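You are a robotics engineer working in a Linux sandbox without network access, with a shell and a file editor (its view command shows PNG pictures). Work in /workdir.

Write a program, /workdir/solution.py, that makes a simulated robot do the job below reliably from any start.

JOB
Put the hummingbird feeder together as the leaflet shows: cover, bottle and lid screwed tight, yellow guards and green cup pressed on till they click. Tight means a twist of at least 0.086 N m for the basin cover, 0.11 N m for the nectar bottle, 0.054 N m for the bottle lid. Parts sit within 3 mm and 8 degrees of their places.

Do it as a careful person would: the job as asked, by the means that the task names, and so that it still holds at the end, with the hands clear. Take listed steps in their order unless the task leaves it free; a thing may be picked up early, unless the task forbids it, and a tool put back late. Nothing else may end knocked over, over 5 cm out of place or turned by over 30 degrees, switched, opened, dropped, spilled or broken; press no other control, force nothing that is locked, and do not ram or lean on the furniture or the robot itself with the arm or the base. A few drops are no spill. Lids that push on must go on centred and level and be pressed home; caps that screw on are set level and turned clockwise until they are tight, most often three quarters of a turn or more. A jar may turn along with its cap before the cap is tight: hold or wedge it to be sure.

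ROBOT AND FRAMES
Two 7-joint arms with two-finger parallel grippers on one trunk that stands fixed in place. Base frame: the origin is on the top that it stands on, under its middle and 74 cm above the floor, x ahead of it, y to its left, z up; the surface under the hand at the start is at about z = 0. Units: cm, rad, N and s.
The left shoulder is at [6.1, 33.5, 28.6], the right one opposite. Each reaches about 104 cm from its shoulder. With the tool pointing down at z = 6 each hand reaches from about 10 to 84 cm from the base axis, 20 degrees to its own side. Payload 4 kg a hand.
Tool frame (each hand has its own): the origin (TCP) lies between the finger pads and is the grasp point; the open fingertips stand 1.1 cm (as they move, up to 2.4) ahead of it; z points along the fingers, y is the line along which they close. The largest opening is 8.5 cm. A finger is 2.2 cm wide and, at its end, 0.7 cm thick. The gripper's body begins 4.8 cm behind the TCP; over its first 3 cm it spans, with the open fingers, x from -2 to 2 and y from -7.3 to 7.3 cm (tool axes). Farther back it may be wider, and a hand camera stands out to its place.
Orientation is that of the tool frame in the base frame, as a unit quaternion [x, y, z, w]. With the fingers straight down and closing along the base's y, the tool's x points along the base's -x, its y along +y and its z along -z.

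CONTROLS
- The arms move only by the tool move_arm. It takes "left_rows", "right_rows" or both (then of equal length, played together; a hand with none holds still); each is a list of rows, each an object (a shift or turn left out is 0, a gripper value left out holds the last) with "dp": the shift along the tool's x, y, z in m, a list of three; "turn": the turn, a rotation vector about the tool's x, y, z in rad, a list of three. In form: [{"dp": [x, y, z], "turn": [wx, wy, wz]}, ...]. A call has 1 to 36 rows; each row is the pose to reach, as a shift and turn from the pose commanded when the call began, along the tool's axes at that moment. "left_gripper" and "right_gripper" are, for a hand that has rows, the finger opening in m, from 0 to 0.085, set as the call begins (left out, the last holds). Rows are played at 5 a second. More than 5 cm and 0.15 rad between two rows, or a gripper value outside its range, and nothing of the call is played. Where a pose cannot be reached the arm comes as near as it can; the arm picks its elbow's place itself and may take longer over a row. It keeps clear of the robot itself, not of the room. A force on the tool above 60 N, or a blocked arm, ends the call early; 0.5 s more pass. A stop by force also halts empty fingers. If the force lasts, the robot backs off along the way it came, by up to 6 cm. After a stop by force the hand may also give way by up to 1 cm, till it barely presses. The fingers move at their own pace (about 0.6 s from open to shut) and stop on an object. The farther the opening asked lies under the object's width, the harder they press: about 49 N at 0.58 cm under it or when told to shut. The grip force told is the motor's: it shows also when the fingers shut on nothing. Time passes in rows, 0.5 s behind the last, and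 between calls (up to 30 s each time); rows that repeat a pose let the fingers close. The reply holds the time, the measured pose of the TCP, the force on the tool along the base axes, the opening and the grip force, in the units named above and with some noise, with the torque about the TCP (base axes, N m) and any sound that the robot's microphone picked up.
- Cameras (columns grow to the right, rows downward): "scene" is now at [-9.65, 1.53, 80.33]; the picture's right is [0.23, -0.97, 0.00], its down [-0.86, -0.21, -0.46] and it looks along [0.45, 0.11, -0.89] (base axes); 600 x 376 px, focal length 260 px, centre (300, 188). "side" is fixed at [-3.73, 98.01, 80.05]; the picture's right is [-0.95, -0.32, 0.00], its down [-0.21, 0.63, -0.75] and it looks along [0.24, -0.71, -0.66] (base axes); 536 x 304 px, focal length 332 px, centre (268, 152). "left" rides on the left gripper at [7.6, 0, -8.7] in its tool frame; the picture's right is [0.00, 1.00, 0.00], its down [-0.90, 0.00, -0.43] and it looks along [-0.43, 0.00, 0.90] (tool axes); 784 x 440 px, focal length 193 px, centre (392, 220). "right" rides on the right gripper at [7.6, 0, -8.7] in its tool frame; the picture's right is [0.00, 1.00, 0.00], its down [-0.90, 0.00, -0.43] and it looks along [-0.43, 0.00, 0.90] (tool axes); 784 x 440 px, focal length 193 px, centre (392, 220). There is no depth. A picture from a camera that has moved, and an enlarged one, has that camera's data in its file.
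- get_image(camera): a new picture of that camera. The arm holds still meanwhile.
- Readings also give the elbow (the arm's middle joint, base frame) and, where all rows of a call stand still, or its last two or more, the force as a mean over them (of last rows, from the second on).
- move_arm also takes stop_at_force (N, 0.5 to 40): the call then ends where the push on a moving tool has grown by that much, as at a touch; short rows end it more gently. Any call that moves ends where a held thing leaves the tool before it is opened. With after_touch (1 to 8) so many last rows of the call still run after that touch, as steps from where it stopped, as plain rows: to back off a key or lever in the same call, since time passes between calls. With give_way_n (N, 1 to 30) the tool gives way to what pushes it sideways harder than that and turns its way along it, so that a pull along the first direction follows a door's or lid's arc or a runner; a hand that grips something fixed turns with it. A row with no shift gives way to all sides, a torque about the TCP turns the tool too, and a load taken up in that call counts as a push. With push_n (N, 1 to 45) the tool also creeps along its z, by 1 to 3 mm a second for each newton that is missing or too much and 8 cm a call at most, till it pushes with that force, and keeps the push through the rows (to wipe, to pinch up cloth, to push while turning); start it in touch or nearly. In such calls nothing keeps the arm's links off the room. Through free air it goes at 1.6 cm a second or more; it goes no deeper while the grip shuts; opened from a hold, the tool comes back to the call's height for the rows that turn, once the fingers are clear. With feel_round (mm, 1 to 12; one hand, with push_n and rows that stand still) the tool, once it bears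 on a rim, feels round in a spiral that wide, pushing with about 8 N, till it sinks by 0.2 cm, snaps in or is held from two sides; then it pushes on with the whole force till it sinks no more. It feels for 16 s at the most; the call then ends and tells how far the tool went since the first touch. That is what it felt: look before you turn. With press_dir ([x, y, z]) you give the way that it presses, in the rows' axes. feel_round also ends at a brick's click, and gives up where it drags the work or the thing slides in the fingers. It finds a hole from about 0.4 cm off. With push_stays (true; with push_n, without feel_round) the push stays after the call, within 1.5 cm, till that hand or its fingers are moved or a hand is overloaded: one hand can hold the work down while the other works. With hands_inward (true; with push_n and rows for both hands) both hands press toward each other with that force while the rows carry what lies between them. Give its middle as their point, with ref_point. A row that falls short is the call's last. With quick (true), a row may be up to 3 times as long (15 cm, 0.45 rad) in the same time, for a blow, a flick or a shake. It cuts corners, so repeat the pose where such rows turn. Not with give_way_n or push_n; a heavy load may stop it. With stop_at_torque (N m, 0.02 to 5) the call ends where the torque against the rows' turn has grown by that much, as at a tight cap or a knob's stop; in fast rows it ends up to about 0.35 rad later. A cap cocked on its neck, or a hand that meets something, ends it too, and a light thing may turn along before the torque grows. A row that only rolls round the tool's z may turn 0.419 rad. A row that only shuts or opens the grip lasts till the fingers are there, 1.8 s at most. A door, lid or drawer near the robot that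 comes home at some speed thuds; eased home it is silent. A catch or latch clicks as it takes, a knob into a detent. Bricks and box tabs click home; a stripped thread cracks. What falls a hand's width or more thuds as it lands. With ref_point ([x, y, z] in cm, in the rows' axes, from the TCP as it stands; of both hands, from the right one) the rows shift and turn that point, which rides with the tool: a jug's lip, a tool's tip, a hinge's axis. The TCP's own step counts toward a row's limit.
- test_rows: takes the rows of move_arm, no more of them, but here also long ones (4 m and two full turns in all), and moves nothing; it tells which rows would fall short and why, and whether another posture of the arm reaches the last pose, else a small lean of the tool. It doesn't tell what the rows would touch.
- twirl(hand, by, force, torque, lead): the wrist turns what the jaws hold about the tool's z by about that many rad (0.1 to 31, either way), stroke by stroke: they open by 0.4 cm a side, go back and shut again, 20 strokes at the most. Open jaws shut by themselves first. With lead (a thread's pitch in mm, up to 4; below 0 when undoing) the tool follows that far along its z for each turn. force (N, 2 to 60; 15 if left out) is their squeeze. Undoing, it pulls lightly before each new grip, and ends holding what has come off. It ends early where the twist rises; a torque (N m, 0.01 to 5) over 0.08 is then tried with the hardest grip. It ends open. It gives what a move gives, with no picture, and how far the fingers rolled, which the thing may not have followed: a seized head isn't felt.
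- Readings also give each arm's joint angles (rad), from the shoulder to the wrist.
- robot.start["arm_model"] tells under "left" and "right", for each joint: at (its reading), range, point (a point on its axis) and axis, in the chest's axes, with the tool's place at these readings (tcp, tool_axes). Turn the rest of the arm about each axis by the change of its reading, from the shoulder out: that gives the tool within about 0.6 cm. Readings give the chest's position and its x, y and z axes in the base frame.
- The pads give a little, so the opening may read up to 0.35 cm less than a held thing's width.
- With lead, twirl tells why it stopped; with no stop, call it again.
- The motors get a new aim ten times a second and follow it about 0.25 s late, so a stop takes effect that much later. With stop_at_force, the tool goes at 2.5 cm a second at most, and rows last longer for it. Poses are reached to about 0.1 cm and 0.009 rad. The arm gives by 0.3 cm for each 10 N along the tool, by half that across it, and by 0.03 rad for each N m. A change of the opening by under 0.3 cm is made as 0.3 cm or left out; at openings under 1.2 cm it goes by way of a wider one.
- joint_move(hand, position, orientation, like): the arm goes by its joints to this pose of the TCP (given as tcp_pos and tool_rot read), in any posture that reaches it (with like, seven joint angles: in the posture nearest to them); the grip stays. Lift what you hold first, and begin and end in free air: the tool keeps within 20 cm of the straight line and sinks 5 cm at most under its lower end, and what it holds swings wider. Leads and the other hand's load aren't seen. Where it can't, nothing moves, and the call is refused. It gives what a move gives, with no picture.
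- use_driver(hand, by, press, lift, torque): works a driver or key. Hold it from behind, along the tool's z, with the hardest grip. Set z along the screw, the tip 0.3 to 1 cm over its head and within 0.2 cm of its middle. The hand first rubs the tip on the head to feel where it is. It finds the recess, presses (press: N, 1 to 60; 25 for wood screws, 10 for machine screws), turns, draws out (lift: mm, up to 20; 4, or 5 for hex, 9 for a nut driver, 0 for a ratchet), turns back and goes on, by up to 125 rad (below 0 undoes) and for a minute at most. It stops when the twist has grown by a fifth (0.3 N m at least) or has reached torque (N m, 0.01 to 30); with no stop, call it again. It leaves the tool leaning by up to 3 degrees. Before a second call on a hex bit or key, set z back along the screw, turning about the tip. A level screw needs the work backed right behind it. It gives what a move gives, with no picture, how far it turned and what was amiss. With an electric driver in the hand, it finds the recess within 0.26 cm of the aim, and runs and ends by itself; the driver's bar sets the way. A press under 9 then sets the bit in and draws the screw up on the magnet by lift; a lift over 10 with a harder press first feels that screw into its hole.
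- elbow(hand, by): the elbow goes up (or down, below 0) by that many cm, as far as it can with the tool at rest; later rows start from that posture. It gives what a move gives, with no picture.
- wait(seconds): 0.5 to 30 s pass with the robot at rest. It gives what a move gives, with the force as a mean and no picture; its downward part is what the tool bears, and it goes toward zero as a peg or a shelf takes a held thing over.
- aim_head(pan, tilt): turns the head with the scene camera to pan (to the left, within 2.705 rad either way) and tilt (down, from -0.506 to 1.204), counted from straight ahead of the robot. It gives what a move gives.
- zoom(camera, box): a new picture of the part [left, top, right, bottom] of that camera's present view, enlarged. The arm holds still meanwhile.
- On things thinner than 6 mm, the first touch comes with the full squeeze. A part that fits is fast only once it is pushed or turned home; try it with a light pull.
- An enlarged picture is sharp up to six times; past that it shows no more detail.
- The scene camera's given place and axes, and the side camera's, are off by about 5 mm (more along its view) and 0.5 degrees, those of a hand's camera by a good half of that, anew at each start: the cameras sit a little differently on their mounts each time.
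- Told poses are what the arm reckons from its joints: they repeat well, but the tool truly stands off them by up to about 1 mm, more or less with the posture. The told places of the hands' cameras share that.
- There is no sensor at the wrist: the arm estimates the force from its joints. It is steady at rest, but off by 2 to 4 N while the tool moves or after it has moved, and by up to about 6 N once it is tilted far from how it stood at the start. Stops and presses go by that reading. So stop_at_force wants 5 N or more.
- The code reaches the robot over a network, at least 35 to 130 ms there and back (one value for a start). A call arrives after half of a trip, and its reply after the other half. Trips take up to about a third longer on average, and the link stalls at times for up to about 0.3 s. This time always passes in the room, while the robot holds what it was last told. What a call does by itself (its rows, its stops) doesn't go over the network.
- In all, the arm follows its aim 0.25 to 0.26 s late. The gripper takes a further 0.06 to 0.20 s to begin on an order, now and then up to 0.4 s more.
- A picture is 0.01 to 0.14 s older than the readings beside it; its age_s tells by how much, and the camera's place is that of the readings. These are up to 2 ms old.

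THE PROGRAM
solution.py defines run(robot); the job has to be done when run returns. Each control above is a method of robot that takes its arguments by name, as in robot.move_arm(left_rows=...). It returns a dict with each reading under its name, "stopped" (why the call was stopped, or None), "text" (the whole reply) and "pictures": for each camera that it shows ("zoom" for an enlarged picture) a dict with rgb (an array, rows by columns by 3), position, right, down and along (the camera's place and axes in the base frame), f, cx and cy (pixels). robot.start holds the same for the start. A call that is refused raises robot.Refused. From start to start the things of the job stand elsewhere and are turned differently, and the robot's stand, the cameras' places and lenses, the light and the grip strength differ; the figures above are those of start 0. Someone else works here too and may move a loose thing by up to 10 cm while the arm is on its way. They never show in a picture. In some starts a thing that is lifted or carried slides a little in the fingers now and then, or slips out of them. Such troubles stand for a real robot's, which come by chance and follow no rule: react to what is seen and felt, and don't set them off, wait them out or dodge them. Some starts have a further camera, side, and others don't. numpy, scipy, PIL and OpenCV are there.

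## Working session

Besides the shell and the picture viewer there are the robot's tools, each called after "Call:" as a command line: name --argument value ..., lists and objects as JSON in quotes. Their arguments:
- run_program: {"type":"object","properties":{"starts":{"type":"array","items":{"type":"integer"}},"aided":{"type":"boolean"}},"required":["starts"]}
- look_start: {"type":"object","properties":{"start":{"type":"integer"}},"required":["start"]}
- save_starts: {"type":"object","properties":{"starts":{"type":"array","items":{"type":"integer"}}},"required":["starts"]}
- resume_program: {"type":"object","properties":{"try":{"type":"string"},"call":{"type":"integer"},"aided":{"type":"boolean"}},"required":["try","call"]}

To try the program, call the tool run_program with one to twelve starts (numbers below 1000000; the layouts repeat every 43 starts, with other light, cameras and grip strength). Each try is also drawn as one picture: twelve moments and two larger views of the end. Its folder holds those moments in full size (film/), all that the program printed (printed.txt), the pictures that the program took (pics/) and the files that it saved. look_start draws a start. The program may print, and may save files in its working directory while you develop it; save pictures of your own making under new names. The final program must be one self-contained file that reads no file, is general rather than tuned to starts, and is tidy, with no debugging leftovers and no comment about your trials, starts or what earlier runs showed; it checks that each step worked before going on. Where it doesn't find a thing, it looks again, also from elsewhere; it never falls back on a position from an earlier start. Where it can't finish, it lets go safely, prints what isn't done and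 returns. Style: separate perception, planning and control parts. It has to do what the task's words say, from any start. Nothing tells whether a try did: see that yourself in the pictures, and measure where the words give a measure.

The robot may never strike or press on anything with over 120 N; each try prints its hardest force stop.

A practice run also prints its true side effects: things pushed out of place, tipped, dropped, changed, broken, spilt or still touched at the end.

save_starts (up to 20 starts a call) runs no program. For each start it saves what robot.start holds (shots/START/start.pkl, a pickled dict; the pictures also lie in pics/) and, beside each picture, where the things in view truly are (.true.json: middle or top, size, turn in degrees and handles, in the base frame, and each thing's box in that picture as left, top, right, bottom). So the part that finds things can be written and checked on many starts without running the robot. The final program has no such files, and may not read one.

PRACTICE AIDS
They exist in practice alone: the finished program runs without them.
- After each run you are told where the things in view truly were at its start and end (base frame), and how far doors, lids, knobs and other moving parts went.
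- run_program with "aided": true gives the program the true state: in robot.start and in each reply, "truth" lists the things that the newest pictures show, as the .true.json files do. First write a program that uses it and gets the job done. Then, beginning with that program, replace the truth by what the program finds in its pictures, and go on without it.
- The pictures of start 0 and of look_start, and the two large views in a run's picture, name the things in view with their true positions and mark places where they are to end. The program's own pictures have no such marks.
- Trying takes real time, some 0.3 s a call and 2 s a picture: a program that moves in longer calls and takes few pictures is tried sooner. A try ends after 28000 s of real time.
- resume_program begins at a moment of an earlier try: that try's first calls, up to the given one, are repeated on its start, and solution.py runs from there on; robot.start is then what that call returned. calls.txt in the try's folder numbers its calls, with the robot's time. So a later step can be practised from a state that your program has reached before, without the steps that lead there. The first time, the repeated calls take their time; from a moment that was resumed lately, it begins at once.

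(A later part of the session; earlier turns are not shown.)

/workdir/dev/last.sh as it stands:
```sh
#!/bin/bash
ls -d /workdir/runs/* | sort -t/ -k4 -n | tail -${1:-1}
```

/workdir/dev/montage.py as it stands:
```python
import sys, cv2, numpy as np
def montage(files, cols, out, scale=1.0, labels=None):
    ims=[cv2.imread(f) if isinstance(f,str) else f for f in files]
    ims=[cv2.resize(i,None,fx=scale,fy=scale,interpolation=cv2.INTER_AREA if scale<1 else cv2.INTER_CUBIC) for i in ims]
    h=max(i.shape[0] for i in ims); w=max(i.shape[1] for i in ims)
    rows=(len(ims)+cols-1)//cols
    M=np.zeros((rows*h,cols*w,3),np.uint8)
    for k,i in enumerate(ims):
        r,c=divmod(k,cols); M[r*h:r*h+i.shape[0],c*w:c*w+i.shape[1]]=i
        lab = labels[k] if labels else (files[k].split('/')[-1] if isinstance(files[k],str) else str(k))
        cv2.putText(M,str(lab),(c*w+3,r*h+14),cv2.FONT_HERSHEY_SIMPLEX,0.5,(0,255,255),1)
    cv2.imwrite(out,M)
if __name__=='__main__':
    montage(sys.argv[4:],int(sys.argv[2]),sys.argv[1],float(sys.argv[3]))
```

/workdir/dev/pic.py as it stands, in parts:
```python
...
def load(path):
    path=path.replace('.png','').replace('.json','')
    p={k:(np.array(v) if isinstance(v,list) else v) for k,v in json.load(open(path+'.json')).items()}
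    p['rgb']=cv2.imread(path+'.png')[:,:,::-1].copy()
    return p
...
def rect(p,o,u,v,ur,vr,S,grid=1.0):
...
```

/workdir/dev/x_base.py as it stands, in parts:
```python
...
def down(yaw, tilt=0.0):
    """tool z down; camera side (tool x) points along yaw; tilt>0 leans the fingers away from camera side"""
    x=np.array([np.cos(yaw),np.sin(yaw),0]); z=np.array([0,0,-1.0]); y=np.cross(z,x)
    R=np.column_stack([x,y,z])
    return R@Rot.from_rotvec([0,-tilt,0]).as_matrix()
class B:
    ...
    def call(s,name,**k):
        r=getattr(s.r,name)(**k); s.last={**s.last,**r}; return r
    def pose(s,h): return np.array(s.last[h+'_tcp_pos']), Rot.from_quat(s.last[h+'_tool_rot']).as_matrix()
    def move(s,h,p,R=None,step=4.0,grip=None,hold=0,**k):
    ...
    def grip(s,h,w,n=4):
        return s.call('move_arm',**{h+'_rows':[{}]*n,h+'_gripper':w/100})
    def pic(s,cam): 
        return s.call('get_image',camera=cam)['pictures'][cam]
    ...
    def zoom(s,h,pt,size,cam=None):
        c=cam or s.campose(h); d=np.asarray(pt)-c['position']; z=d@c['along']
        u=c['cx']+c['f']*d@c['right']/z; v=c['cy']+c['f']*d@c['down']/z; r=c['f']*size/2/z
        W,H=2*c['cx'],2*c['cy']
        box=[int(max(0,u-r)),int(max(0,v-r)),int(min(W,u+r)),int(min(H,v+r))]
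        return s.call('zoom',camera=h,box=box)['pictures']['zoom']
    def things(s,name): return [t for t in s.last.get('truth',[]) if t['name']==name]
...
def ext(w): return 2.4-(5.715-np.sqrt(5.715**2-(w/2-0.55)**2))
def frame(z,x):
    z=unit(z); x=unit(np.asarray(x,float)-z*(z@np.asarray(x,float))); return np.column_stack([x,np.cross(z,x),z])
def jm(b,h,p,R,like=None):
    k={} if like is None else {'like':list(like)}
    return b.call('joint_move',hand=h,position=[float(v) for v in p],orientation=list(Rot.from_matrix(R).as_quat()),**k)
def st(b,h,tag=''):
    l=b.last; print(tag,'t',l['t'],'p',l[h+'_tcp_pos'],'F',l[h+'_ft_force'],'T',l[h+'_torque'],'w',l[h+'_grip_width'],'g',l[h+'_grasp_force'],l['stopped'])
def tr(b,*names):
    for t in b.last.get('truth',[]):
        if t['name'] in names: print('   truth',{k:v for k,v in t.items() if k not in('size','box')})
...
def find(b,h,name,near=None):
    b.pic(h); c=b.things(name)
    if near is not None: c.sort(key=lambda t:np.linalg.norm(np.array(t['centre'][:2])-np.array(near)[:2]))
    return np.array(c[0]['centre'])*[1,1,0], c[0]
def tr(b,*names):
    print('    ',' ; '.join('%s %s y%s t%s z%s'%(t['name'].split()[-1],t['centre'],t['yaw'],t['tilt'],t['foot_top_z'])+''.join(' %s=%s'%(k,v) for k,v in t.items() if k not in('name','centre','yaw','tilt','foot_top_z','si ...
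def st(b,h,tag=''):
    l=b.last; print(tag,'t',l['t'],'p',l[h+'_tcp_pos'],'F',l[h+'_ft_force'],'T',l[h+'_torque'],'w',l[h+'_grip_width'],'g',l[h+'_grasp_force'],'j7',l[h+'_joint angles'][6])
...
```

View /workdir/view/m.png

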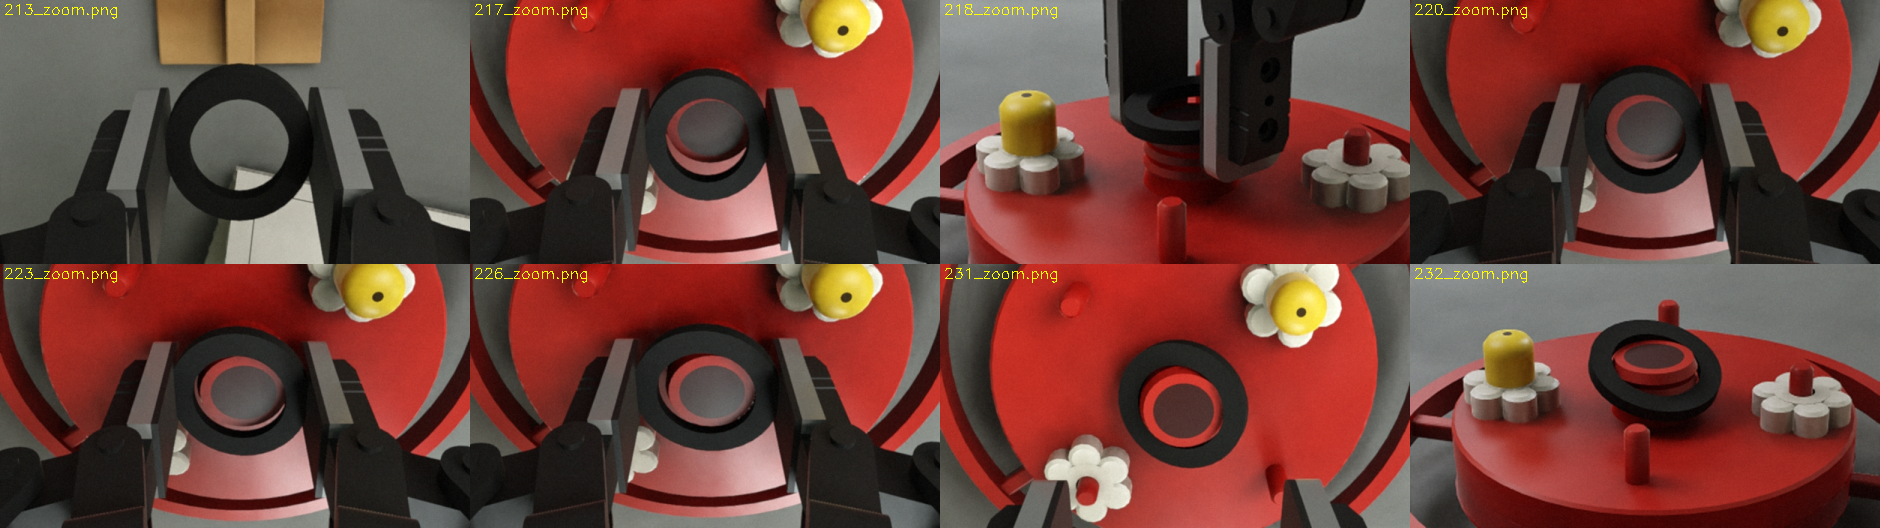

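```bash
cd /workdir
tail -1 runs/014_start0/calls.txt; cat dev/x_base.py > solution.py; cat >> solution.py <<'EOF'
def run(robot):
    b=B(robot); h='left'; o='right'
    C,t=find(b,h,'basin cover'); cy=t['yaw']
    b.move(h,C+[0,0,9],grip=2.95); r=b.move(h,C+[0,0,4.1+ext(3)],step=0.25,stop_at_force=6); st(b,h,'press'); b.move(h,C+[0,0,12]); b.pic(h); tr(b,'seal ring')
    b.move(h,[35,45,25],down(np.pi))
    h='right'
    b.move(h,[36,-20,30]); a=np.radians(27.5); A=np.array([np.cos(a),np.sin(a),0]); R=down(a)
    jm(b,h,[46,-31,16],R); b.grip(h,7); c,t=find(b,h,'nectar bottle'); g=c+3.5*A
    b.move(h,g+[0,0,9]); c,t=find(b,h,'nectar bottle'); g=c+3.5*A
    b.move(h,g+[0,0,3.3],step=1.5); b.grip(h,4.6,5); st(b,h,'bottle'); b.move(h,g+[0,0,20]); b.zoom(h,g+[0,0,19],18)
    S=np.array([50,-22,0.]); R2=frame([0.5,0.87,0],[0,0,1])
    jm(b,h,S+[0,0,22],R2); print(b.last['right_joint angles']); b.zoom(h,S+[0,0,18],18); b.pic(h); tr(b,'nectar bottle')
    b.move(h,S+[0,0,11]); b.move(h,S+[0,0,9],step=0.25,stop_at_force=5); st(b,h,'stand'); b.grip(h,7); p,_=b.pose(h); b.move(h,p-R2[:,2]*7); b.pic(h); tr(b,'nectar bottle')
    b.move(h,b.pose(h)[0]+[0,0,16]); jm(b,h,S+[0,0,24],down(np.pi*1.2)); c,t=find(b,h,'nectar bottle'); b.move(h,c+[0,0,19]); b.zoom(h,c+[0,0,9],14)
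    b.move(h,c+[0,0,12.0],step=1.5); b.grip(h,4.6,5); st(b,h,'top'); b.move(h,c+[0,0,20]); c2,t=find(b,h,'nectar bottle'); e=c2-b.pose(h)[0]*[1,1,0]; print(e)
    b.move(h,C-e+[0,0,20]);  b.move(h,C-e+[0,0,18]); b.zoom(h,C+[0,0,9],14); c2,t=find(b,h,'nectar bottle'); tr(b,'nectar bottle','basin cover')
    b.move(h,b.pose(h)[0]+(C-c2)-[0,0,2.5],step=0.2,stop_at_force=5); st(b,h,'down'); b.pic(h); tr(b,'nectar bottle','basin cover')
    print(b.last["right joints allow a turn about the tool's z of"])
EOF
```

```text
198 291.0 s zoom
```

Call:
resume_program --try "014_start0" --call 198 --aided true

```text
start 0: the program ran to its end; ended at 356 s after 39 calls; force stops 0; side effects: feeder bottle is still touched; pressed on boathouse north with the arm or base; picture: runs/015_start0/film.png
truly, at the start (base frame, cm): feeder basin middle [32.6, 19.2, 1.7], turned -111.0 degrees; perch ring middle [36.8, 41.0, 0.5], turned 106.0 degrees; port flower middle [51.0, -4.2, 0.4], turned 167.0 degrees; port flower middle [26.0, -25.6, 0.4], turned -123.0 degrees; port flower middle [52.5, -13.0, 0.4], turned -135.0 degrees; port flower middle [27.4, 2.6, 0.4], turned 2.0 degrees; seal ring middle [43.2, 3.5, 1.5], turned -79.0 degrees; basin cover middle [30.6, 60.6, 1.5], turned 168.0 degrees; bee guard middle [36.5, 8.0, 0.7], turned 98.0 degrees; bee guard middle [22.5, 6.1, 0.7], turned -76.0 degrees; bee guard middle [27.3, 7.9, 0.7], turned 96.0 degrees; nectar bottle middle [46.4, -31.1, 2.6], turned 13.0 degrees; bottle lid middle [39.9, -7.5, 1.2], turned -120.0 degrees; ant moat middle [24.1, -17.0, 2.4], turned 40.0 degrees; drying block middle [43.2, 3.5, 0.7], turned -79.0 degrees; leaflet middle [61.6, 25.0, 13.3], turned -94.0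 degrees
truly, at the end (base frame, cm): feeder basin middle [32.7, 18.2, 1.7], turned -93.0 degrees; perch ring middle [32.7, 18.2, 2.1], turned 125.0 degrees; port flower middle [37.1, 18.2, 4.2], turned 167.0 degrees; port flower middle [26.0, -25.6, 0.4], turned -123.0 degrees; port flower middle [52.5, -13.0, 0.4], turned -135.0 degrees; port flower middle [28.3, 18.3, 4.2], turned -5.0 degrees; seal ring middle [32.7, 18.3, 4.0], turned -44.0 degrees; basin cover middle [32.7, 18.3, 4.1], turned 180.0 degrees; bee guard middle [36.5, 8.0, 0.7], turned 98.0 degrees; bee guard middle [22.5, 6.1, 0.7], turned -76.0 degrees; bee guard middle [28.3, 18.3, 5.3], turned 106.0 degrees; nectar bottle middle [32.7, 18.3, 11.3], turned -100.0 degrees; bottle lid middle [39.9, -7.5, 1.2], turned -120.0 degrees; ant moat middle [24.1, -17.0, 2.4], turned 40.0 degrees; drying block middle [43.2, 3.5, 0.7], turned -79.0 degrees; leaflet middle [61.6, 25.0, 13.3], turned -94.0 degrees
press t 293.8 p [32.76, 18.35, 8.16] F [-0.5, -0.6, 1.0] T [0.1, -0.09, 0.12] w 2.92 g 0.1 j7 1.21
     ring [32.7, 18.2, 5.1] y-43.0 t16 z[4.2, 5.9]
bottle t 313.8 p [49.45, -29.46, 3.37] F [-0.4, 1.4, 1.6] T [-0.22, 0.02, 0.02] w 5.15 g 37.2 j7 -0.258
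[-1.058, 1.079, -1.122, 2.14, -0.806, 0.454, 2.33]
     bottle [47.5, -17.4, 17.7] y-101.0 t16 z[10.9, 24.5]
STOP stopped in row 3 (right hand): the arm was blocked (upper arm on something outside); the commanded pose is now the measured one
STOP stopped in row 22 (right hand): the arm was blocked (upper arm on something outside); the commanded pose is now the measured one
stand t 332.6 p [49.27, -20.4, 14.09] F [0.3, -0.7, 0.2] T [-0.02, -0.14, 0.11] w 5.15 g 29.6 j7 2.578
STOP stopped in row 2 (right hand): the arm was blocked (upper arm on something outside); the commanded pose is now the measured one
     bottle [48.9, -22.4, 6.3] y-100.0 t0 z[0.0, 12.5]
top t 348.6 p [48.89, -22.41, 12.04] F [0.1, 1.3, 3.0] T [-0.15, 0.03, 0.28] w 5.04 g 28.1 j7 2.613
[-0.09 -0.05  0.  ]
     cover [32.7, 18.3, 4.0] y180.0 t0 z[2.6, 5.5] ; bottle [32.7, 18.3, 12.3] y-100.0 t0 z[6.0, 18.6]
down t 355.8 p [32.84, 18.34, 17.02] F [0.2, 1.0, 2.9] T [-0.08, 0.04, 0.14] w 5.04 g 28.9 j7 2.122
     cover [32.7, 18.3, 4.1] y180.0 t0 z[2.6, 5.6] ; bottle [32.7, 18.3, 11.3] y-100.0 t0 z[5.0, 17.5]
[6.283, -1.047]
```

```bash
cd /workdir; R=$(dev/last.sh); echo $R; tail -1 $R/calls.txt; python3 dev/montage.py view/m.png 2 0.8 $(ls $R/pics/*zoom.png|tail -4)
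```

```text
/workdir/runs/015_start0
237 355.9 s get_image
```

View /workdir/view/m.png

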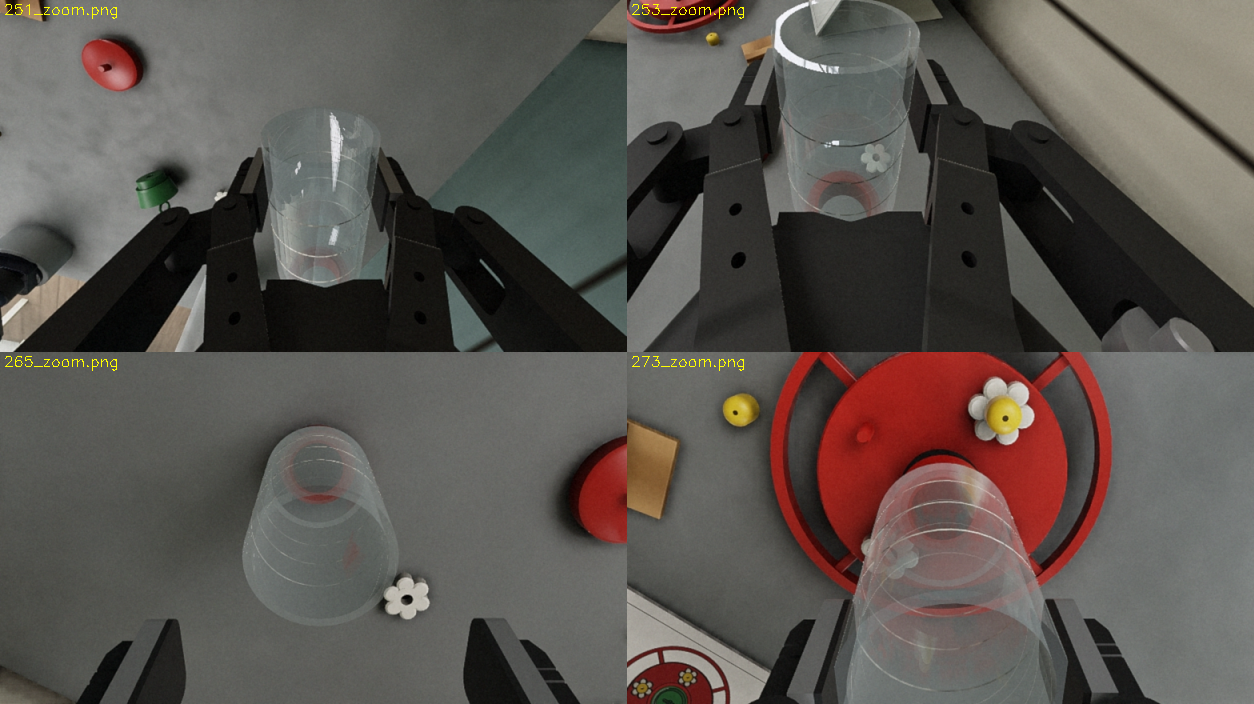

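```bash
cd /workdir
cat dev/x_base.py > solution.py; cat >> solution.py <<'EOF'
def run(robot):
    b=B(robot); h='right'
    def screw(w,names,n_strokes,push):
        for s in range(n_strokes):
            for i in range(3):
                r=b.call('move_arm',right_rows=[{}]+[{'turn':[0,0,0.12*k]} for k in range(1,13)],push_n=push,stop_at_torque=0.35); l=b.last
                print(s,i,'z',l[h+'_tcp_pos'][2],'j7',l[h+'_joint angles'][6],'Tz',l[h+'_torque'][2],(r['stopped'] or '')[:18],[x for x in r['text'].split('\n') if 'heard' in x],end=''); b.pic(h)
                print([(t['yaw'],t['foot_top_z'][0]) for n in names for t in b.things(n)])
                if r['stopped']: return
            b.grip(h,w+1); p,R=b.pose(h); b.call('move_arm',right_rows=[{'turn':[0,0,-0.36*k]} for k in range(1,13)]); b.grip(h,w-0.6,5)
    screw(5.2,('nectar bottle','basin cover'),3,15)
    b.grip(h,7.5); p,R=b.pose(h); b.move(h,p+[0,0,10]); C,t=find(b,h,'nectar bottle'); top=t['foot_top_z'][1]
    b.move(h,[40,-7.5,27],down(np.pi*1.2)); b.move(h,[40,-7.5,10]); c,t=find(b,h,'bottle lid'); b.move(h,c+[0,0,0.2+ext(6)],step=1.5); b.grip(h,5.4,5)
    b.move(h,c+[0,0,24]); b.move(h,C+[0,0,24],down(np.radians(-60))); b.move(h,C+[0,0,top+2.6]); c2,t=find(b,h,'bottle lid'); C,t=find(b,h,'nectar bottle'); b.zoom(h,C+[0,0,15],14)
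    b.move(h,b.pose(h)[0]+C-c2-[0,0,2],step=0.2,stop_at_force=5); b.pic(h); tr(b,'bottle lid','nectar bottle')
    screw(6,('bottle lid','nectar bottle','basin cover'),3,15)
EOF
```

```text
(no output)
```

Call:
resume_program --try "015_start0" --call 237 --aided true

```text
start 0: the program ran to its end; ended at 471 s after 68 calls; force stops 0; side effects: pressed on boathouse north with the arm or base; picture: runs/016_start0/film.png
truly, at the start (base frame, cm): feeder basin middle [32.6, 19.2, 1.7], turned -111.0 degrees; perch ring middle [36.8, 41.0, 0.5], turned 106.0 degrees; port flower middle [51.0, -4.2, 0.4], turned 167.0 degrees; port flower middle [26.0, -25.6, 0.4], turned -123.0 degrees; port flower middle [52.5, -13.0, 0.4], turned -135.0 degrees; port flower middle [27.4, 2.6, 0.4], turned 2.0 degrees; seal ring middle [43.2, 3.5, 1.5], turned -79.0 degrees; basin cover middle [30.6, 60.6, 1.5], turned 168.0 degrees; bee guard middle [36.5, 8.0, 0.7], turned 98.0 degrees; bee guard middle [22.5, 6.1, 0.7], turned -76.0 degrees; bee guard middle [27.3, 7.9, 0.7], turned 96.0 degrees; nectar bottle middle [46.4, -31.1, 2.6], turned 13.0 degrees; bottle lid middle [39.9, -7.5, 1.2], turned -120.0 degrees; ant moat middle [24.1, -17.0, 2.4], turned 40.0 degrees; drying block middle [43.2, 3.5, 0.7], turned -79.0 degrees; leaflet middle [61.6, 25.0, 13.3], turned -94.0 degrees
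truly, at the end (base frame, cm): feeder basin middle [32.8, 18.6, 1.7], turned 144.0 degrees; perch ring middle [32.8, 18.6, 2.1], turned 2.0 degrees; port flower middle [29.9, 15.3, 4.2], turned 37.0 degrees; port flower middle [26.0, -25.6, 0.4], turned -123.0 degrees; port flower middle [52.5, -13.0, 0.4], turned -135.0 degrees; port flower middle [35.7, 22.0, 4.2], turned -136.0 degrees; seal ring middle [32.8, 18.6, 5.0], turned -173.0 degrees; basin cover middle [32.8, 18.6, 4.0], turned 50.0 degrees; bee guard middle [36.5, 8.0, 0.7], turned 98.0 degrees; bee guard middle [22.5, 6.1, 0.7], turned -76.0 degrees; bee guard middle [35.6, 22.0, 5.3], turned -23.0 degrees; nectar bottle middle [49.3, -31.6, 2.5], turned 104.0 degrees; bottle lid middle [53.0, -24.5, 1.2], turned 53.0 degrees; ant moat middle [24.1, -17.0, 2.4], turned 40.0 degrees; drying block middle [43.2, 3.5, 0.7], turned -79.0 degrees; leaflet middle [61.6, 25.0, 13.3], turned -94.0 degrees
0 0 z 11.21 j7 0.766 Tz 0.06  [][(118.0, -0.3), (180.0, 2.6)]
0 1 z 5.99 j7 -0.508 Tz 0.16  [][(118.0, -0.3), (179.0, 2.6)]
0 2 z 5.95 j7 -1.693 Tz 0.27  [][(118.0, -0.3), (178.0, 2.6)]
1 0 z 6.07 j7 0.688 Tz 0.1  [][(118.0, -0.3), (-27.0, 2.7)]
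1 1 z 6.01 j7 -0.579 Tz 0.08  [][(118.0, -0.3), (-110.0, 2.7)]
1 2 z 5.95 j7 -1.77 Tz 0.12  [][(118.0, -0.3), (172.0, 2.6)]
2 0 z 5.95 j7 1.833 Tz -0.02 stopped in row 4 ( [][(118.0, -0.3), (50.0, 2.6)]
     bottle [47.4, -30.2, 2.6] y118.0 t90 z[-0.3, 5.5] ; lid [44.6, -24.3, 19.7] y-73.0 t1 z[18.4, 20.9]
0 0 z 15.91 j7 1.724 Tz 0.1  [][(-156.0, 13.7), (118.0, -0.3), (50.0, 2.6)]
0 1 z 11.54 j7 0.37 Tz 0.08  [][(121.0, 9.4), (118.0, -0.3), (50.0, 2.6)]
0 2 z 7.33 j7 -0.965 Tz 0.14  [][(39.0, 5.2), (118.0, -0.3), (50.0, 2.6)]
1 0 z 3.02 j7 1.648 Tz 0.11  [][(48.0, 0.0), (119.0, -0.7), (50.0, 2.6)]
1 1 z 1.99 j7 0.229 Tz 0.32  [][(60.0, 0.0), (103.0, -0.7), (50.0, 2.6)]
1 2 z 1.96 j7 -1.21 Tz 0.37  [][(60.0, 0.0), (102.0, -0.7), (50.0, 2.6)]
2 0 z 2.04 j7 3.074 Tz 0.15  [][(53.0, 0.0), (104.0, -0.7), (50.0, 2.6)]
2 1 z 2.04 j7 3.072 Tz 0.17  [][(53.0, 0.0), (104.0, -0.7), (50.0, 2.6)]
2 2 z 2.04 j7 3.072 Tz 0.15  [][(53.0, 0.0), (104.0, -0.7), (50.0, 2.6)]
```

```bash
cd /workdir
cat > /tmp/a.py <<'EOF'
import sys; sys.path.insert(0,'dev')
from pic import *; from montage import montage
ims=[];L=[0,1,13,20,4,10,22,38,12,24,34,25]
for s in L:
    p=load(f'shots/{s}/pics/000_scene'); ims.append(rect(p,[0,0,0],[0,-1,0],[1,0,0],(-110,70),(-35,125),2.6,20))
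montage(ims,4,'view/m.png',labels=L)
EOF
python3 /tmp/a.py; python3 - <<'EOF'
import pickle,numpy as np
for s in range(0,43,3):
    d=pickle.load(open(f'/workdir/shots/{s}/start.pkl','rb'))
    print(s,d['left_tcp_pos'],d['left_tool_rot'][:2],d['left_joint angles'],d['right_tcp_pos'],d['right_joint angles'],d['chest position'],d['arm_model']['left']['point'][0],d['arm_model']['right']['point'][0],d['pictures']['left']['f'],d['pictures']['scene']['f'],d['pictures']['scene']['rgb'].shape[:2],d['pictures']['left']['rgb'].shape[:2])
EOF
```

```text
0 [44.57, 11.32, 25.82] [0.001, 1.0] [0.134, 0.419, -0.548, 1.559, 0.225, 1.23, 2.423] [50.21, -41.26, 32.86] [0.517, 0.487, 1.152, 1.407, -0.443, 1.525, -2.534] [-0.0, -0.0, 28.58] [6.0, 33.0, -12.83] [6.0, -33.0, -12.83] 193.0 259.6 (376, 600) (440, 784)
3 [42.6, 17.32, 25.14] [-0.002, 1.0] [-0.023, 0.323, -0.562, 1.712, 0.187, 1.159, 2.548] [49.59, -22.21, 24.35] [-0.168, 0.459, -0.607, 1.566, 0.276, 1.203, 2.649] [0.01, 0.01, 28.59] [6.0, 33.0, -12.83] [6.0, -33.0, -12.83] 193.0 262.6 (376, 600) (440, 784)
6 [43.32, 15.25, 28.41] [0.0, 1.0] [-0.028, 0.344, -0.646, 1.592, 0.213, 1.279, 2.491] [42.48, -17.68, 30.03] [-0.194, 0.314, -0.791, 1.606, 0.229, 1.318, 2.512] [-0.0, 0.01, 28.59] [6.0, 33.0, -12.83] [6.0, -33.0, -12.83] 193.0 241.7 (376, 600) (440, 784)
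9 [42.72, 17.01, 25.18] [0.001, 1.0] [-0.148, 0.37, -0.759, 1.703, 0.272, 1.178, 2.459] [43.5, -14.84, 28.17] [-0.051, 0.365, -0.7, 1.587, 0.244, 1.279, 2.454] [-0.01, -0.01, 28.57] [6.0, 33.0, -12.83] [6.0, -33.0, -12.83] 193.0 292.0 (376, 600) (440, 784)
12 [43.91, 32.07, 33.94] [-0.001, 1.0] [2.154, -0.642, 1.433, 1.6, 0.635, 1.628, 2.428] [37.57, -2.08, 28.51] [0.747, 0.34, -0.037, 1.515, 0.012, 1.286, 2.358] [-0.0, 0.0, 28.57] [6.0, 33.0, -12.83] [6.0, -33.0, -12.83] 193.0 272.3 (376, 600) (440, 784)
15 [42.34, 17.95, 25.41] [0.001, 1.0] [-0.094, 0.321, -0.637, 1.721, 0.206, 1.168, 2.541] [42.36, -18.02, 34.0] [-0.246, 0.297, -0.855, 1.508, 0.223, 1.438, 2.524] [-0.02, 0.01, 28.58] [6.0, 33.0, -12.83] [6.0, -33.0, -12.83] 193.0 246.3 (376, 600) (440, 784)
18 [45.23, 44.58, 29.67] [0.0, 1.0] [0.449, 0.354, 1.03, 1.62, -0.311, 1.344, -2.517] [37.37, 4.46, 34.28] [0.916, 0.426, 0.077, 1.196, -0.033, 1.52, 2.297] [0.02, -0.0, 28.59] [6.0, 33.0, -12.83] [6.0, -33.0, -12.83] 193.0 278.9 (376, 600) (440, 784)
21 [39.27, 60.06, 31.82] [0.001, 1.0] [-0.52, 0.288, 0.227, 1.485, -0.065, 1.375, -2.389] [37.15, 5.8, 33.45] [0.904, 0.452, 0.021, 1.183, -0.01, 1.506, 2.257] [-0.0, 0.01, 28.6] [6.0, 33.0, -12.83] [6.0, -33.0, -12.83] 193.0 230.8 (376, 600) (440, 784)
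24 [54.1, 38.74, 27.5] [0.0, 1.0] [0.452, 0.565, 0.977, 1.412, -0.466, 1.408, -2.616] [44.29, -12.28, 29.93] [0.035, 0.391, -0.674, 1.485, 0.246, 1.349, 2.417] [-0.0, 0.0, 28.6] [6.0, 33.0, -12.83] [6.0, -33.0, -12.83] 193.0 232.3 (376, 600) (440, 784)
27 [42.1, 18.47, 31.85] [-0.001, 1.0] [-0.052, 0.241, -0.552, 1.585, 0.127, 1.351, 2.627] [41.84, -19.06, 33.43] [-0.293, 0.278, -0.869, 1.55, 0.213, 1.412, 2.552] [0.0, 0.02, 28.58] [6.0, 33.0, -12.83] [6.0, -33.0, -12.83] 193.0 291.0 (376, 600) (440, 784)
30 [46.18, 28.64, 31.42] [0.0, 1.0] [-0.675, 0.464, -1.189, 1.541, 0.433, 1.429, 2.604] [44.87, -10.08, 25.96] [0.176, 0.433, -0.527, 1.527, 0.225, 1.243, 2.407] [0.01, -0.01, 28.6] [6.0, 33.0, -12.83] [6.0, -33.0, -12.83] 193.0 226.2 (376, 600) (440, 784)
33 [44.89, 10.01, 29.27] [0.001, 1.0] [0.171, 0.41, -0.541, 1.45, 0.211, 1.339, 2.419] [40.98, -20.69, 34.17] [-0.569, 0.37, -1.269, 1.562, 0.354, 1.471, 2.426] [0.01, -0.01, 28.58] [6.0, 33.0, -12.83] [6.0, -33.0, -12.83] 193.0 231.0 (376, 600) (440, 784)
36 [49.24, 22.97, 27.79] [0.0, 1.0] [-0.377, 0.515, -0.956, 1.501, 0.422, 1.347, 2.529] [48.69, -24.2, 28.59] [-0.469, 0.534, -1.084, 1.508, 0.476, 1.384, 2.496] [-0.0, 0.01, 28.56] [6.0, 33.0, -12.83] [6.0, -33.0, -12.83] 193.0 306.7 (376, 600) (440, 784)
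39 [50.07, 21.07, 28.35] [0.0, 1.0] [-0.408, 0.651, -1.21, 1.443, 0.607, 1.459, 2.346] [49.97, -21.39, 24.69] [-0.346, 0.588, -0.99, 1.531, 0.503, 1.295, 2.435] [-0.0, -0.01, 28.58] [6.0, 33.0, -12.83] [6.0, -33.0, -12.83] 193.0 300.3 (376, 600) (440, 784)
42 [43.19, 15.8, 29.32] [0.0, 1.0] [0.03, 0.309, -0.539, 1.585, 0.162, 1.293, 2.548] [41.48, -19.87, 31.56] [-0.316, 0.271, -0.859, 1.618, 0.208, 1.349, 2.571] [0.0, 0.01, 28.57] [6.0, 33.0, -12.83] [6.0, -33.0, -12.83] 193.0 250.0 (376, 600) (440, 784)
```

View /workdir/view/m.png

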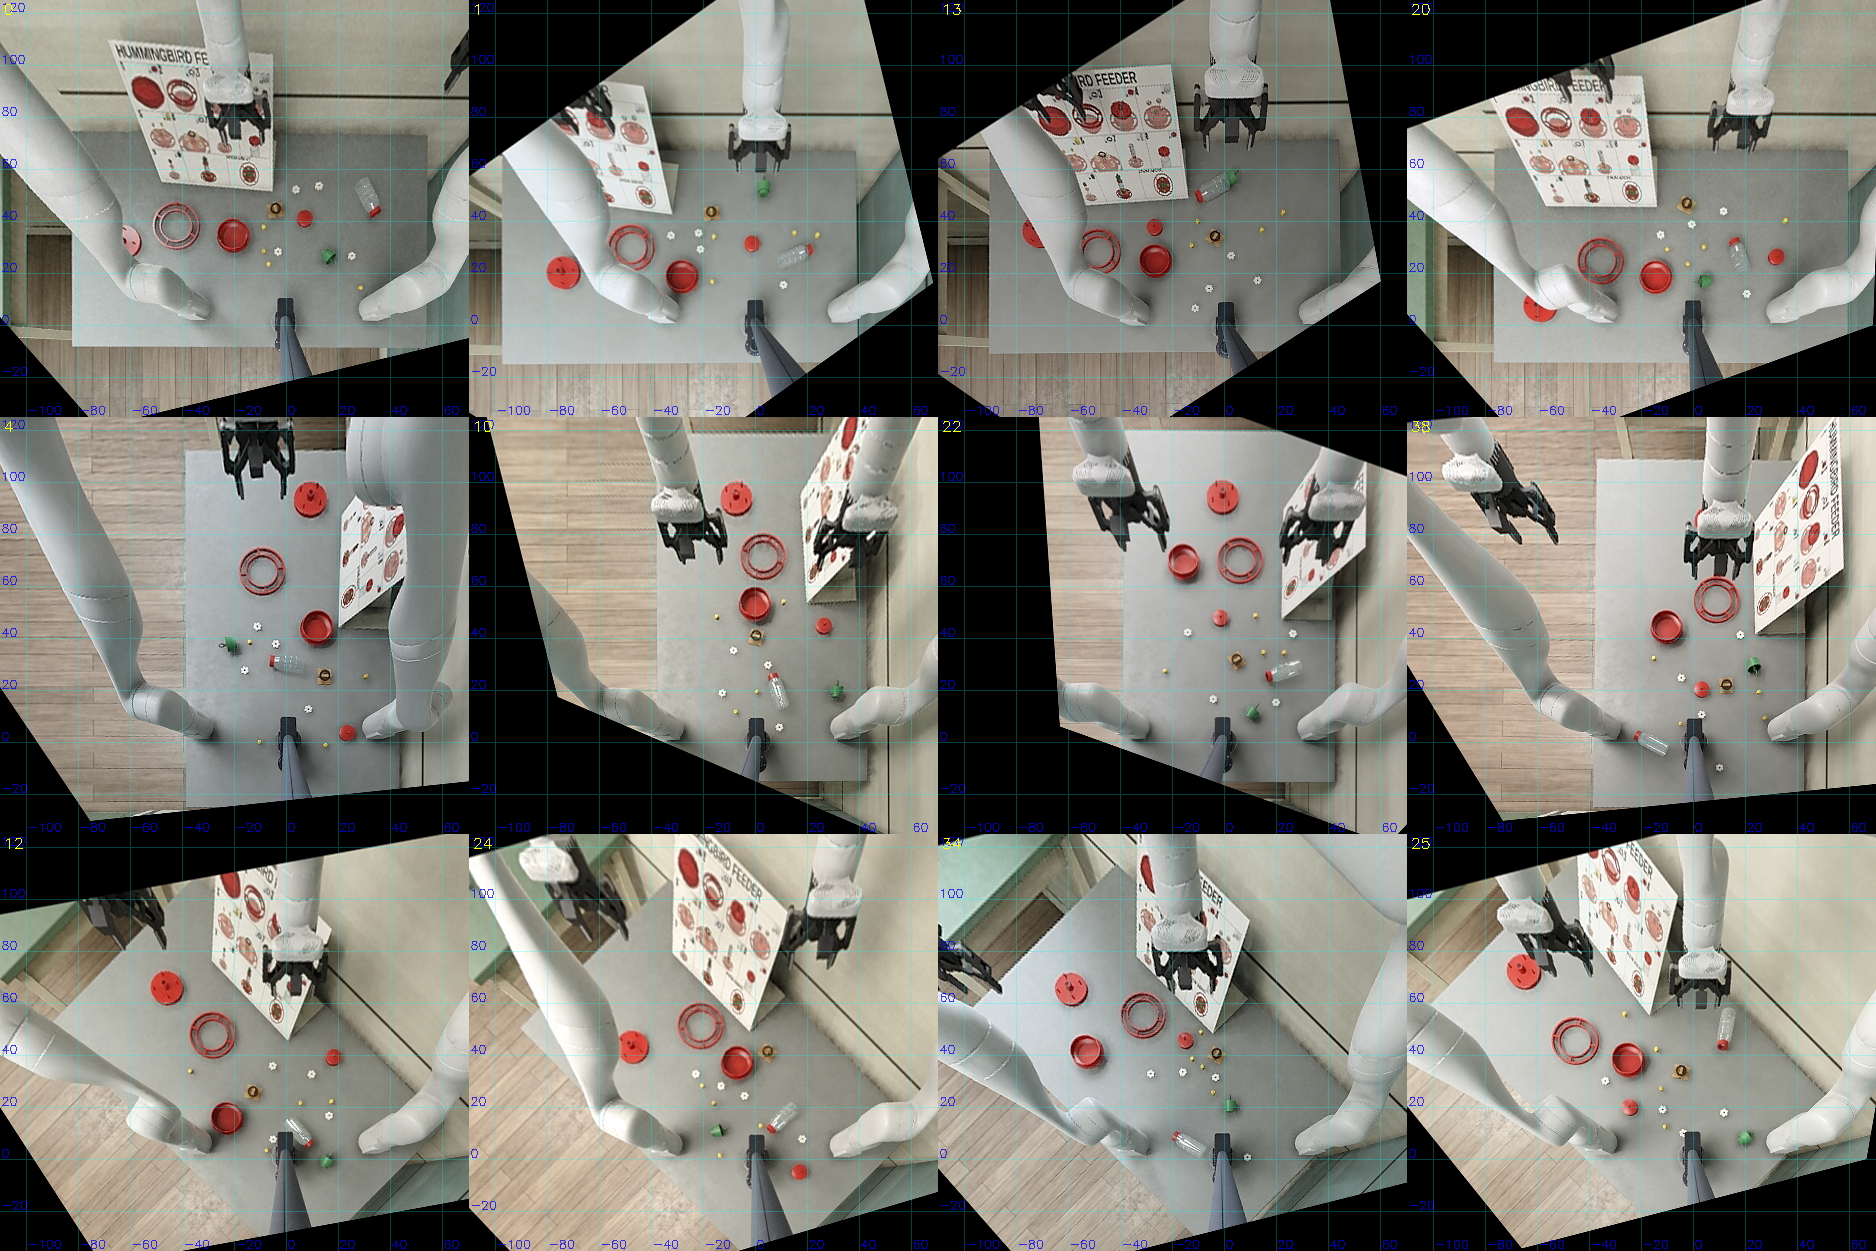

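```bash
cd /workdir
mkdir -p src; cat > src/10_geometry.py <<'EOF'
"""Assembles the hummingbird feeder in the order of its leaflet.

Units are cm, rad and N. A pose is a 4 x 4 matrix in the robot's base frame.
A part's own frame has its origin in the middle of its underside and z along its axis.
"""
from dataclasses import dataclass, field

import cv2
import numpy as np
from scipy.optimize import least_squares
from scipy.spatial import ConvexHull
from scipy.spatial.transform import Rotation

HANDS = ("left", "right")
UP = np.array([0.0, 0.0, 1.0])


# ======================================================================================
# Geometry
# ======================================================================================

def norm(v):
    return np.linalg.norm(v, axis=-1)


def unit(v):
    v = np.asarray(v, float)
    return v / np.maximum(norm(v)[..., None], 1e-12)


def wrap(angle, period=2 * np.pi):
    return (angle + period / 2) % period - period / 2


def heading(angle):
    return np.array([np.cos(angle), np.sin(angle), 0.0])


def azimuth(v):
    return np.arctan2(v[..., 1], v[..., 0])


def shift(x=0.0, y=0.0, z=0.0):
    pose = np.eye(4)
    pose[:3, 3] = x, y, z
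    return pose


def turn(x=0.0, y=0.0, z=0.0):
    """A pure rotation, given as a rotation vector."""
    pose = np.eye(4)
    pose[:3, :3] = Rotation.from_rotvec([x, y, z]).as_matrix()
    return pose


def inverse(pose):
    return np.linalg.inv(pose)


def apply(pose, points):
    """Points moved by a pose, or by each of a stack of poses."""
    return points @ np.swapaxes(pose[..., :3, :3], -1, -2) + pose[..., None, :3, 3]


def rotation_vector(pose):
    return Rotation.from_matrix(pose[..., :3, :3]).as_rotvec()


def tilt_of(pose):
    return np.arccos(np.clip(pose[2, 2], -1, 1))


def yaw_of(pose):
    return azimuth(pose[:3, 0])


def standing(place, yaw=0.0, z=0.0):
    return shift(place[0], place[1], z) @ turn(z=yaw)


def pointing_down(place, yaw, lean=0.0):
    """Tool pose with the camera's side toward yaw; a lean lays the wrist over toward that side."""
    return shift(*place) @ turn(z=yaw) @ turn(y=lean) @ turn(x=np.pi)


def segment_distance(points, a, b):
    along = np.clip((points - a) @ (b - a) / max((b - a) @ (b - a), 1e-9), 0, 1)
    return norm(points - a - along[..., None] * (b - a))


EOF
cat > src/40_kin.py <<'EOF'
# ======================================================================================
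# Planning: arm kinematics
# ======================================================================================

def spin(axis, angles):
    """Rotation matrices about one axis for a vector of angles."""
    k = np.cross(np.eye(3), axis)
    return np.eye(3) + np.sin(angles)[:, None, None] * k + (1 - np.cos(angles))[:, None, None] * (k @ k)


class Kinematics:
    """Forward and inverse kinematics of one arm, for many postures at once."""

    def __init__(self, model, chest):
        self.limits = np.array(model["range"])
        self.axes, self.points = np.zeros((7, 3)), np.zeros((7, 3))
        undo = chest
        for i, reading in enumerate(model["at"]):
            self.axes[i] = unit(undo[:3, :3] @ model["axis"][i])
            self.points[i] = apply(undo, np.array([model["point"][i]]))[0]
            undo = shift(*self.points[i]) @ turn(*(-reading * self.axes[i])) @ shift(*-self.points[i]) @ undo
        tool = shift(*model["tcp"])
        tool[:3, :3] = Rotation.from_matrix(np.transpose(model["tool_axes"])).as_matrix()
        self.tool = undo @ tool
        self.signs = np.sign(self.axes.sum(axis=1))
        self.shoulder = np.append(self.points[0, :2], self.points[1, 2])
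        self.upper, self.fore, self.hand = np.diff([*self.points[[1, 3, 5], 2], self.tool[2, 3]])

    def forward(self, q):
        """Tool poses, and the points and axes of the joints, for postures q (n x 7)."""
        q = np.atleast_2d(q)
        rot, move = np.tile(np.eye(3), (len(q), 1, 1)), np.zeros((len(q), 3))
        points, axes = [], []
        for i in range(7):
            points.append(rot @ self.points[i] + move)
            axes.append(rot @ self.axes[i])
            rot = rot @ spin(self.axes[i], q[:, i])
            move = points[-1] - rot @ self.points[i]
        carried = np.tile(np.eye(4), (len(q), 1, 1))
        carried[:, :3, :3], carried[:, :3, 3] = rot, move
        return carried @ self.tool, np.stack(points, 1), np.stack(axes, 1)

    def seed(self, poses, swivel):
        """Closed-form postures of an arm without link offsets; swivel is the third joint."""
        y, z = np.eye(3)[1:]
        wrist = poses[:, :3, 3] - self.hand * poses[:, :3, 2] - self.shoulder
        cosine = (norm(wrist) ** 2 - self.upper ** 2 - self.fore ** 2) / (2 * self.upper * self.fore)
        q4 = np.arccos(np.clip(cosine, -0.95, 0.985))
        q3 = np.broadcast_to(swivel, q4.shape)
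        out = self.fore * np.sin(q4)
        side = np.clip(out * np.sin(q3) / np.maximum(norm(wrist[:, :2]), 1e-6), -1, 1)
        q1 = azimuth(wrist) - np.arcsin(side)
        q2 = (np.arctan2(norm(wrist[:, :2]) * np.sqrt(1 - side ** 2), wrist[:, 2])
              - np.arctan2(out * np.cos(q3), self.upper + self.fore * np.cos(q4)))
        forearm = spin(z, q1) @ spin(y, q2) @ spin(z, q3) @ spin(y, q4)
        rest = np.swapaxes(forearm, 1, 2) @ poses[:, :3, :3] @ self.tool[:3, :3].T
        q5 = azimuth(rest[:, :, 2])
        bend = np.where(np.abs(q5) > 0.6 * np.pi, -1, 1)
        q5 = np.where(bend < 0, wrap(q5 + np.pi), q5)
        q6 = bend * np.arccos(np.clip(rest[:, 2, 2], -1, 1))
        q7 = azimuth((np.swapaxes(spin(z, q5) @ spin(y, q6), 1, 2) @ rest)[:, :, 0])
        return wrap(np.stack([q1, q2, q3, q4, q5, q6, q7], 1) * self.signs)

    def refine(self, q, poses, rounds=5):
        """Postures near q that reach the poses with the third joint kept, and whether they do."""
        q = np.array(q, float)
        for left in range(rounds, -1, -1):
            tools, points, axes = self.forward(q)
            slew = rotation_vector(poses[:, :3, :3] @ np.swapaxes(tools[:, :3, :3], 1, 2))
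            error = np.hstack([poses[:, :3, 3] - tools[:, :3, 3], 30 * slew])
            if not left:
                return q, norm(error) < 0.15
            jac = np.concatenate([np.cross(axes, tools[:, None, :3, 3] - points), 30 * axes], 2)
            jac[:, 2] = 0
            step = jac @ np.linalg.solve(np.swapaxes(jac, 1, 2) @ jac + 0.3 * np.eye(6), error[..., None])
            q += np.clip(step[..., 0], -0.3, 0.3)

    def slack(self, q):
        """How far the postures are from the nearest joint limit."""
        return np.minimum(q - self.limits[:, 0], self.limits[:, 1] - q).min(axis=-1)


EOF
cat > dev/e_kin.py <<'EOF'
def run(robot):
    import pickle
    s=robot.start; chest=shift(*s['chest position']); K={h:Kinematics(s['arm_model'][h],chest) for h in HANDS}
    L={'r':s}
    def call(n,**k):
        r=getattr(robot,n)(**k); L['r']={**L['r'],**r}; return r
    def pose(h):
        T=shift(*L['r'][h+'_tcp_pos']); T[:3,:3]=Rotation.from_quat(L['r'][h+'_tool_rot']).as_matrix(); return T
    def jm(h,q):
        T=K[h].forward(q)[0][0]; t0=L['r']['t']; q0=np.array(L['r'][h+'_joint angles'])
        r=call('joint_move',hand=h,position=list(T[:3,3]),orientation=list(Rotation.from_matrix(T[:3,:3]).as_quat()),like=list(q))
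        print(h,'dq',np.abs(q-q0).max().round(2),'dist',np.round(norm(K[h].forward(q0)[0][0,:3,3]-T[:3,3])),'dt',round(r['t']-t0,1),'qerr',np.round(r[h+'_joint angles']-q,2),'fkerr',np.round(K[h].forward(r[h+'_joint angles'])[0][0,:3,3]-r[h+'_tcp_pos'],2))
    def ik(h,T,sw=0.): 
        q,ok=K[h].refine(K[h].seed(T[None],sw),T[None]); assert ok[0]; return q[0]
    print(K['left'].points.round(2),K['left'].signs,K['right'].signs,K['left'].tool.round(2))
    for h,a in(('left',0.0),('right',0.5)): jm(h,K[h].signs*np.array([a,0.1,0,0.55,0,1.9,0]))
    call('aim_head',pan=0.25,tilt=1.1); call('get_image',camera='scene'); call('get_image',camera='left'); call('get_image',camera='right')
    h='right'
    jm(h,ik(h,pointing_down([38,0,22],0.7))); call('get_image',camera=h)
    jm(h,ik(h,pointing_down([25,-8,14],0.4,0.7))); call('get_image',camera=h)
    jm(h,ik(h,pointing_down([38,0,22],0.7)))
    out=[]
    for d in ([0,0,2],[0,0,-2],[.03,0,0],[.03,0,0],[.03,0,0],[-.03,0,0],[-.03,0,0],[0,.05,0],[0,-.05,0],[0,0,1],[0,0,0],[0,0,0],[1,0,0],[-1,0,0]):
        T0=pose(h); call('move_arm',right_rows=[{'dp':list(np.array(d)/100)}]*2); out.append((np.round((inverse(T0)@pose(h))[:3,3]-d,2)).tolist())
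    print(out)
    for hh in ('right','left'):
        if hh=='left': jm('right',K['right'].signs*np.array([.5,0.1,0,0.55,0,1.9,0]))
        q=ik(hh,pointing_down([38,0,22],0.7)); q[6]=-2.2*K[hh].signs[6]; jm(hh,q)
        for sg in (1,1,1,-1,-1,-1):
            call('move_arm',**{hh+'_rows':[{'turn':[0,0,sg*0.2*k]} for k in range(1,9)]}); print(L['r'][hh+'_joint angles'],L['r'][hh+'_elbow'])
EOF
cat > dev/build.sh <<'EOF'
#!/bin/bash
cd /workdir; cat src/*.py > solution.py; cp solution.py dev/sol.py
if [ -n "$1" ]; then printf '\n\n' >> solution.py; cat "$@" >> solution.py; fi
python3 -m py_compile solution.py
EOF
chmod +x dev/build.sh; dev/build.sh dev/e_kin.py
```

```text
(no output)
```

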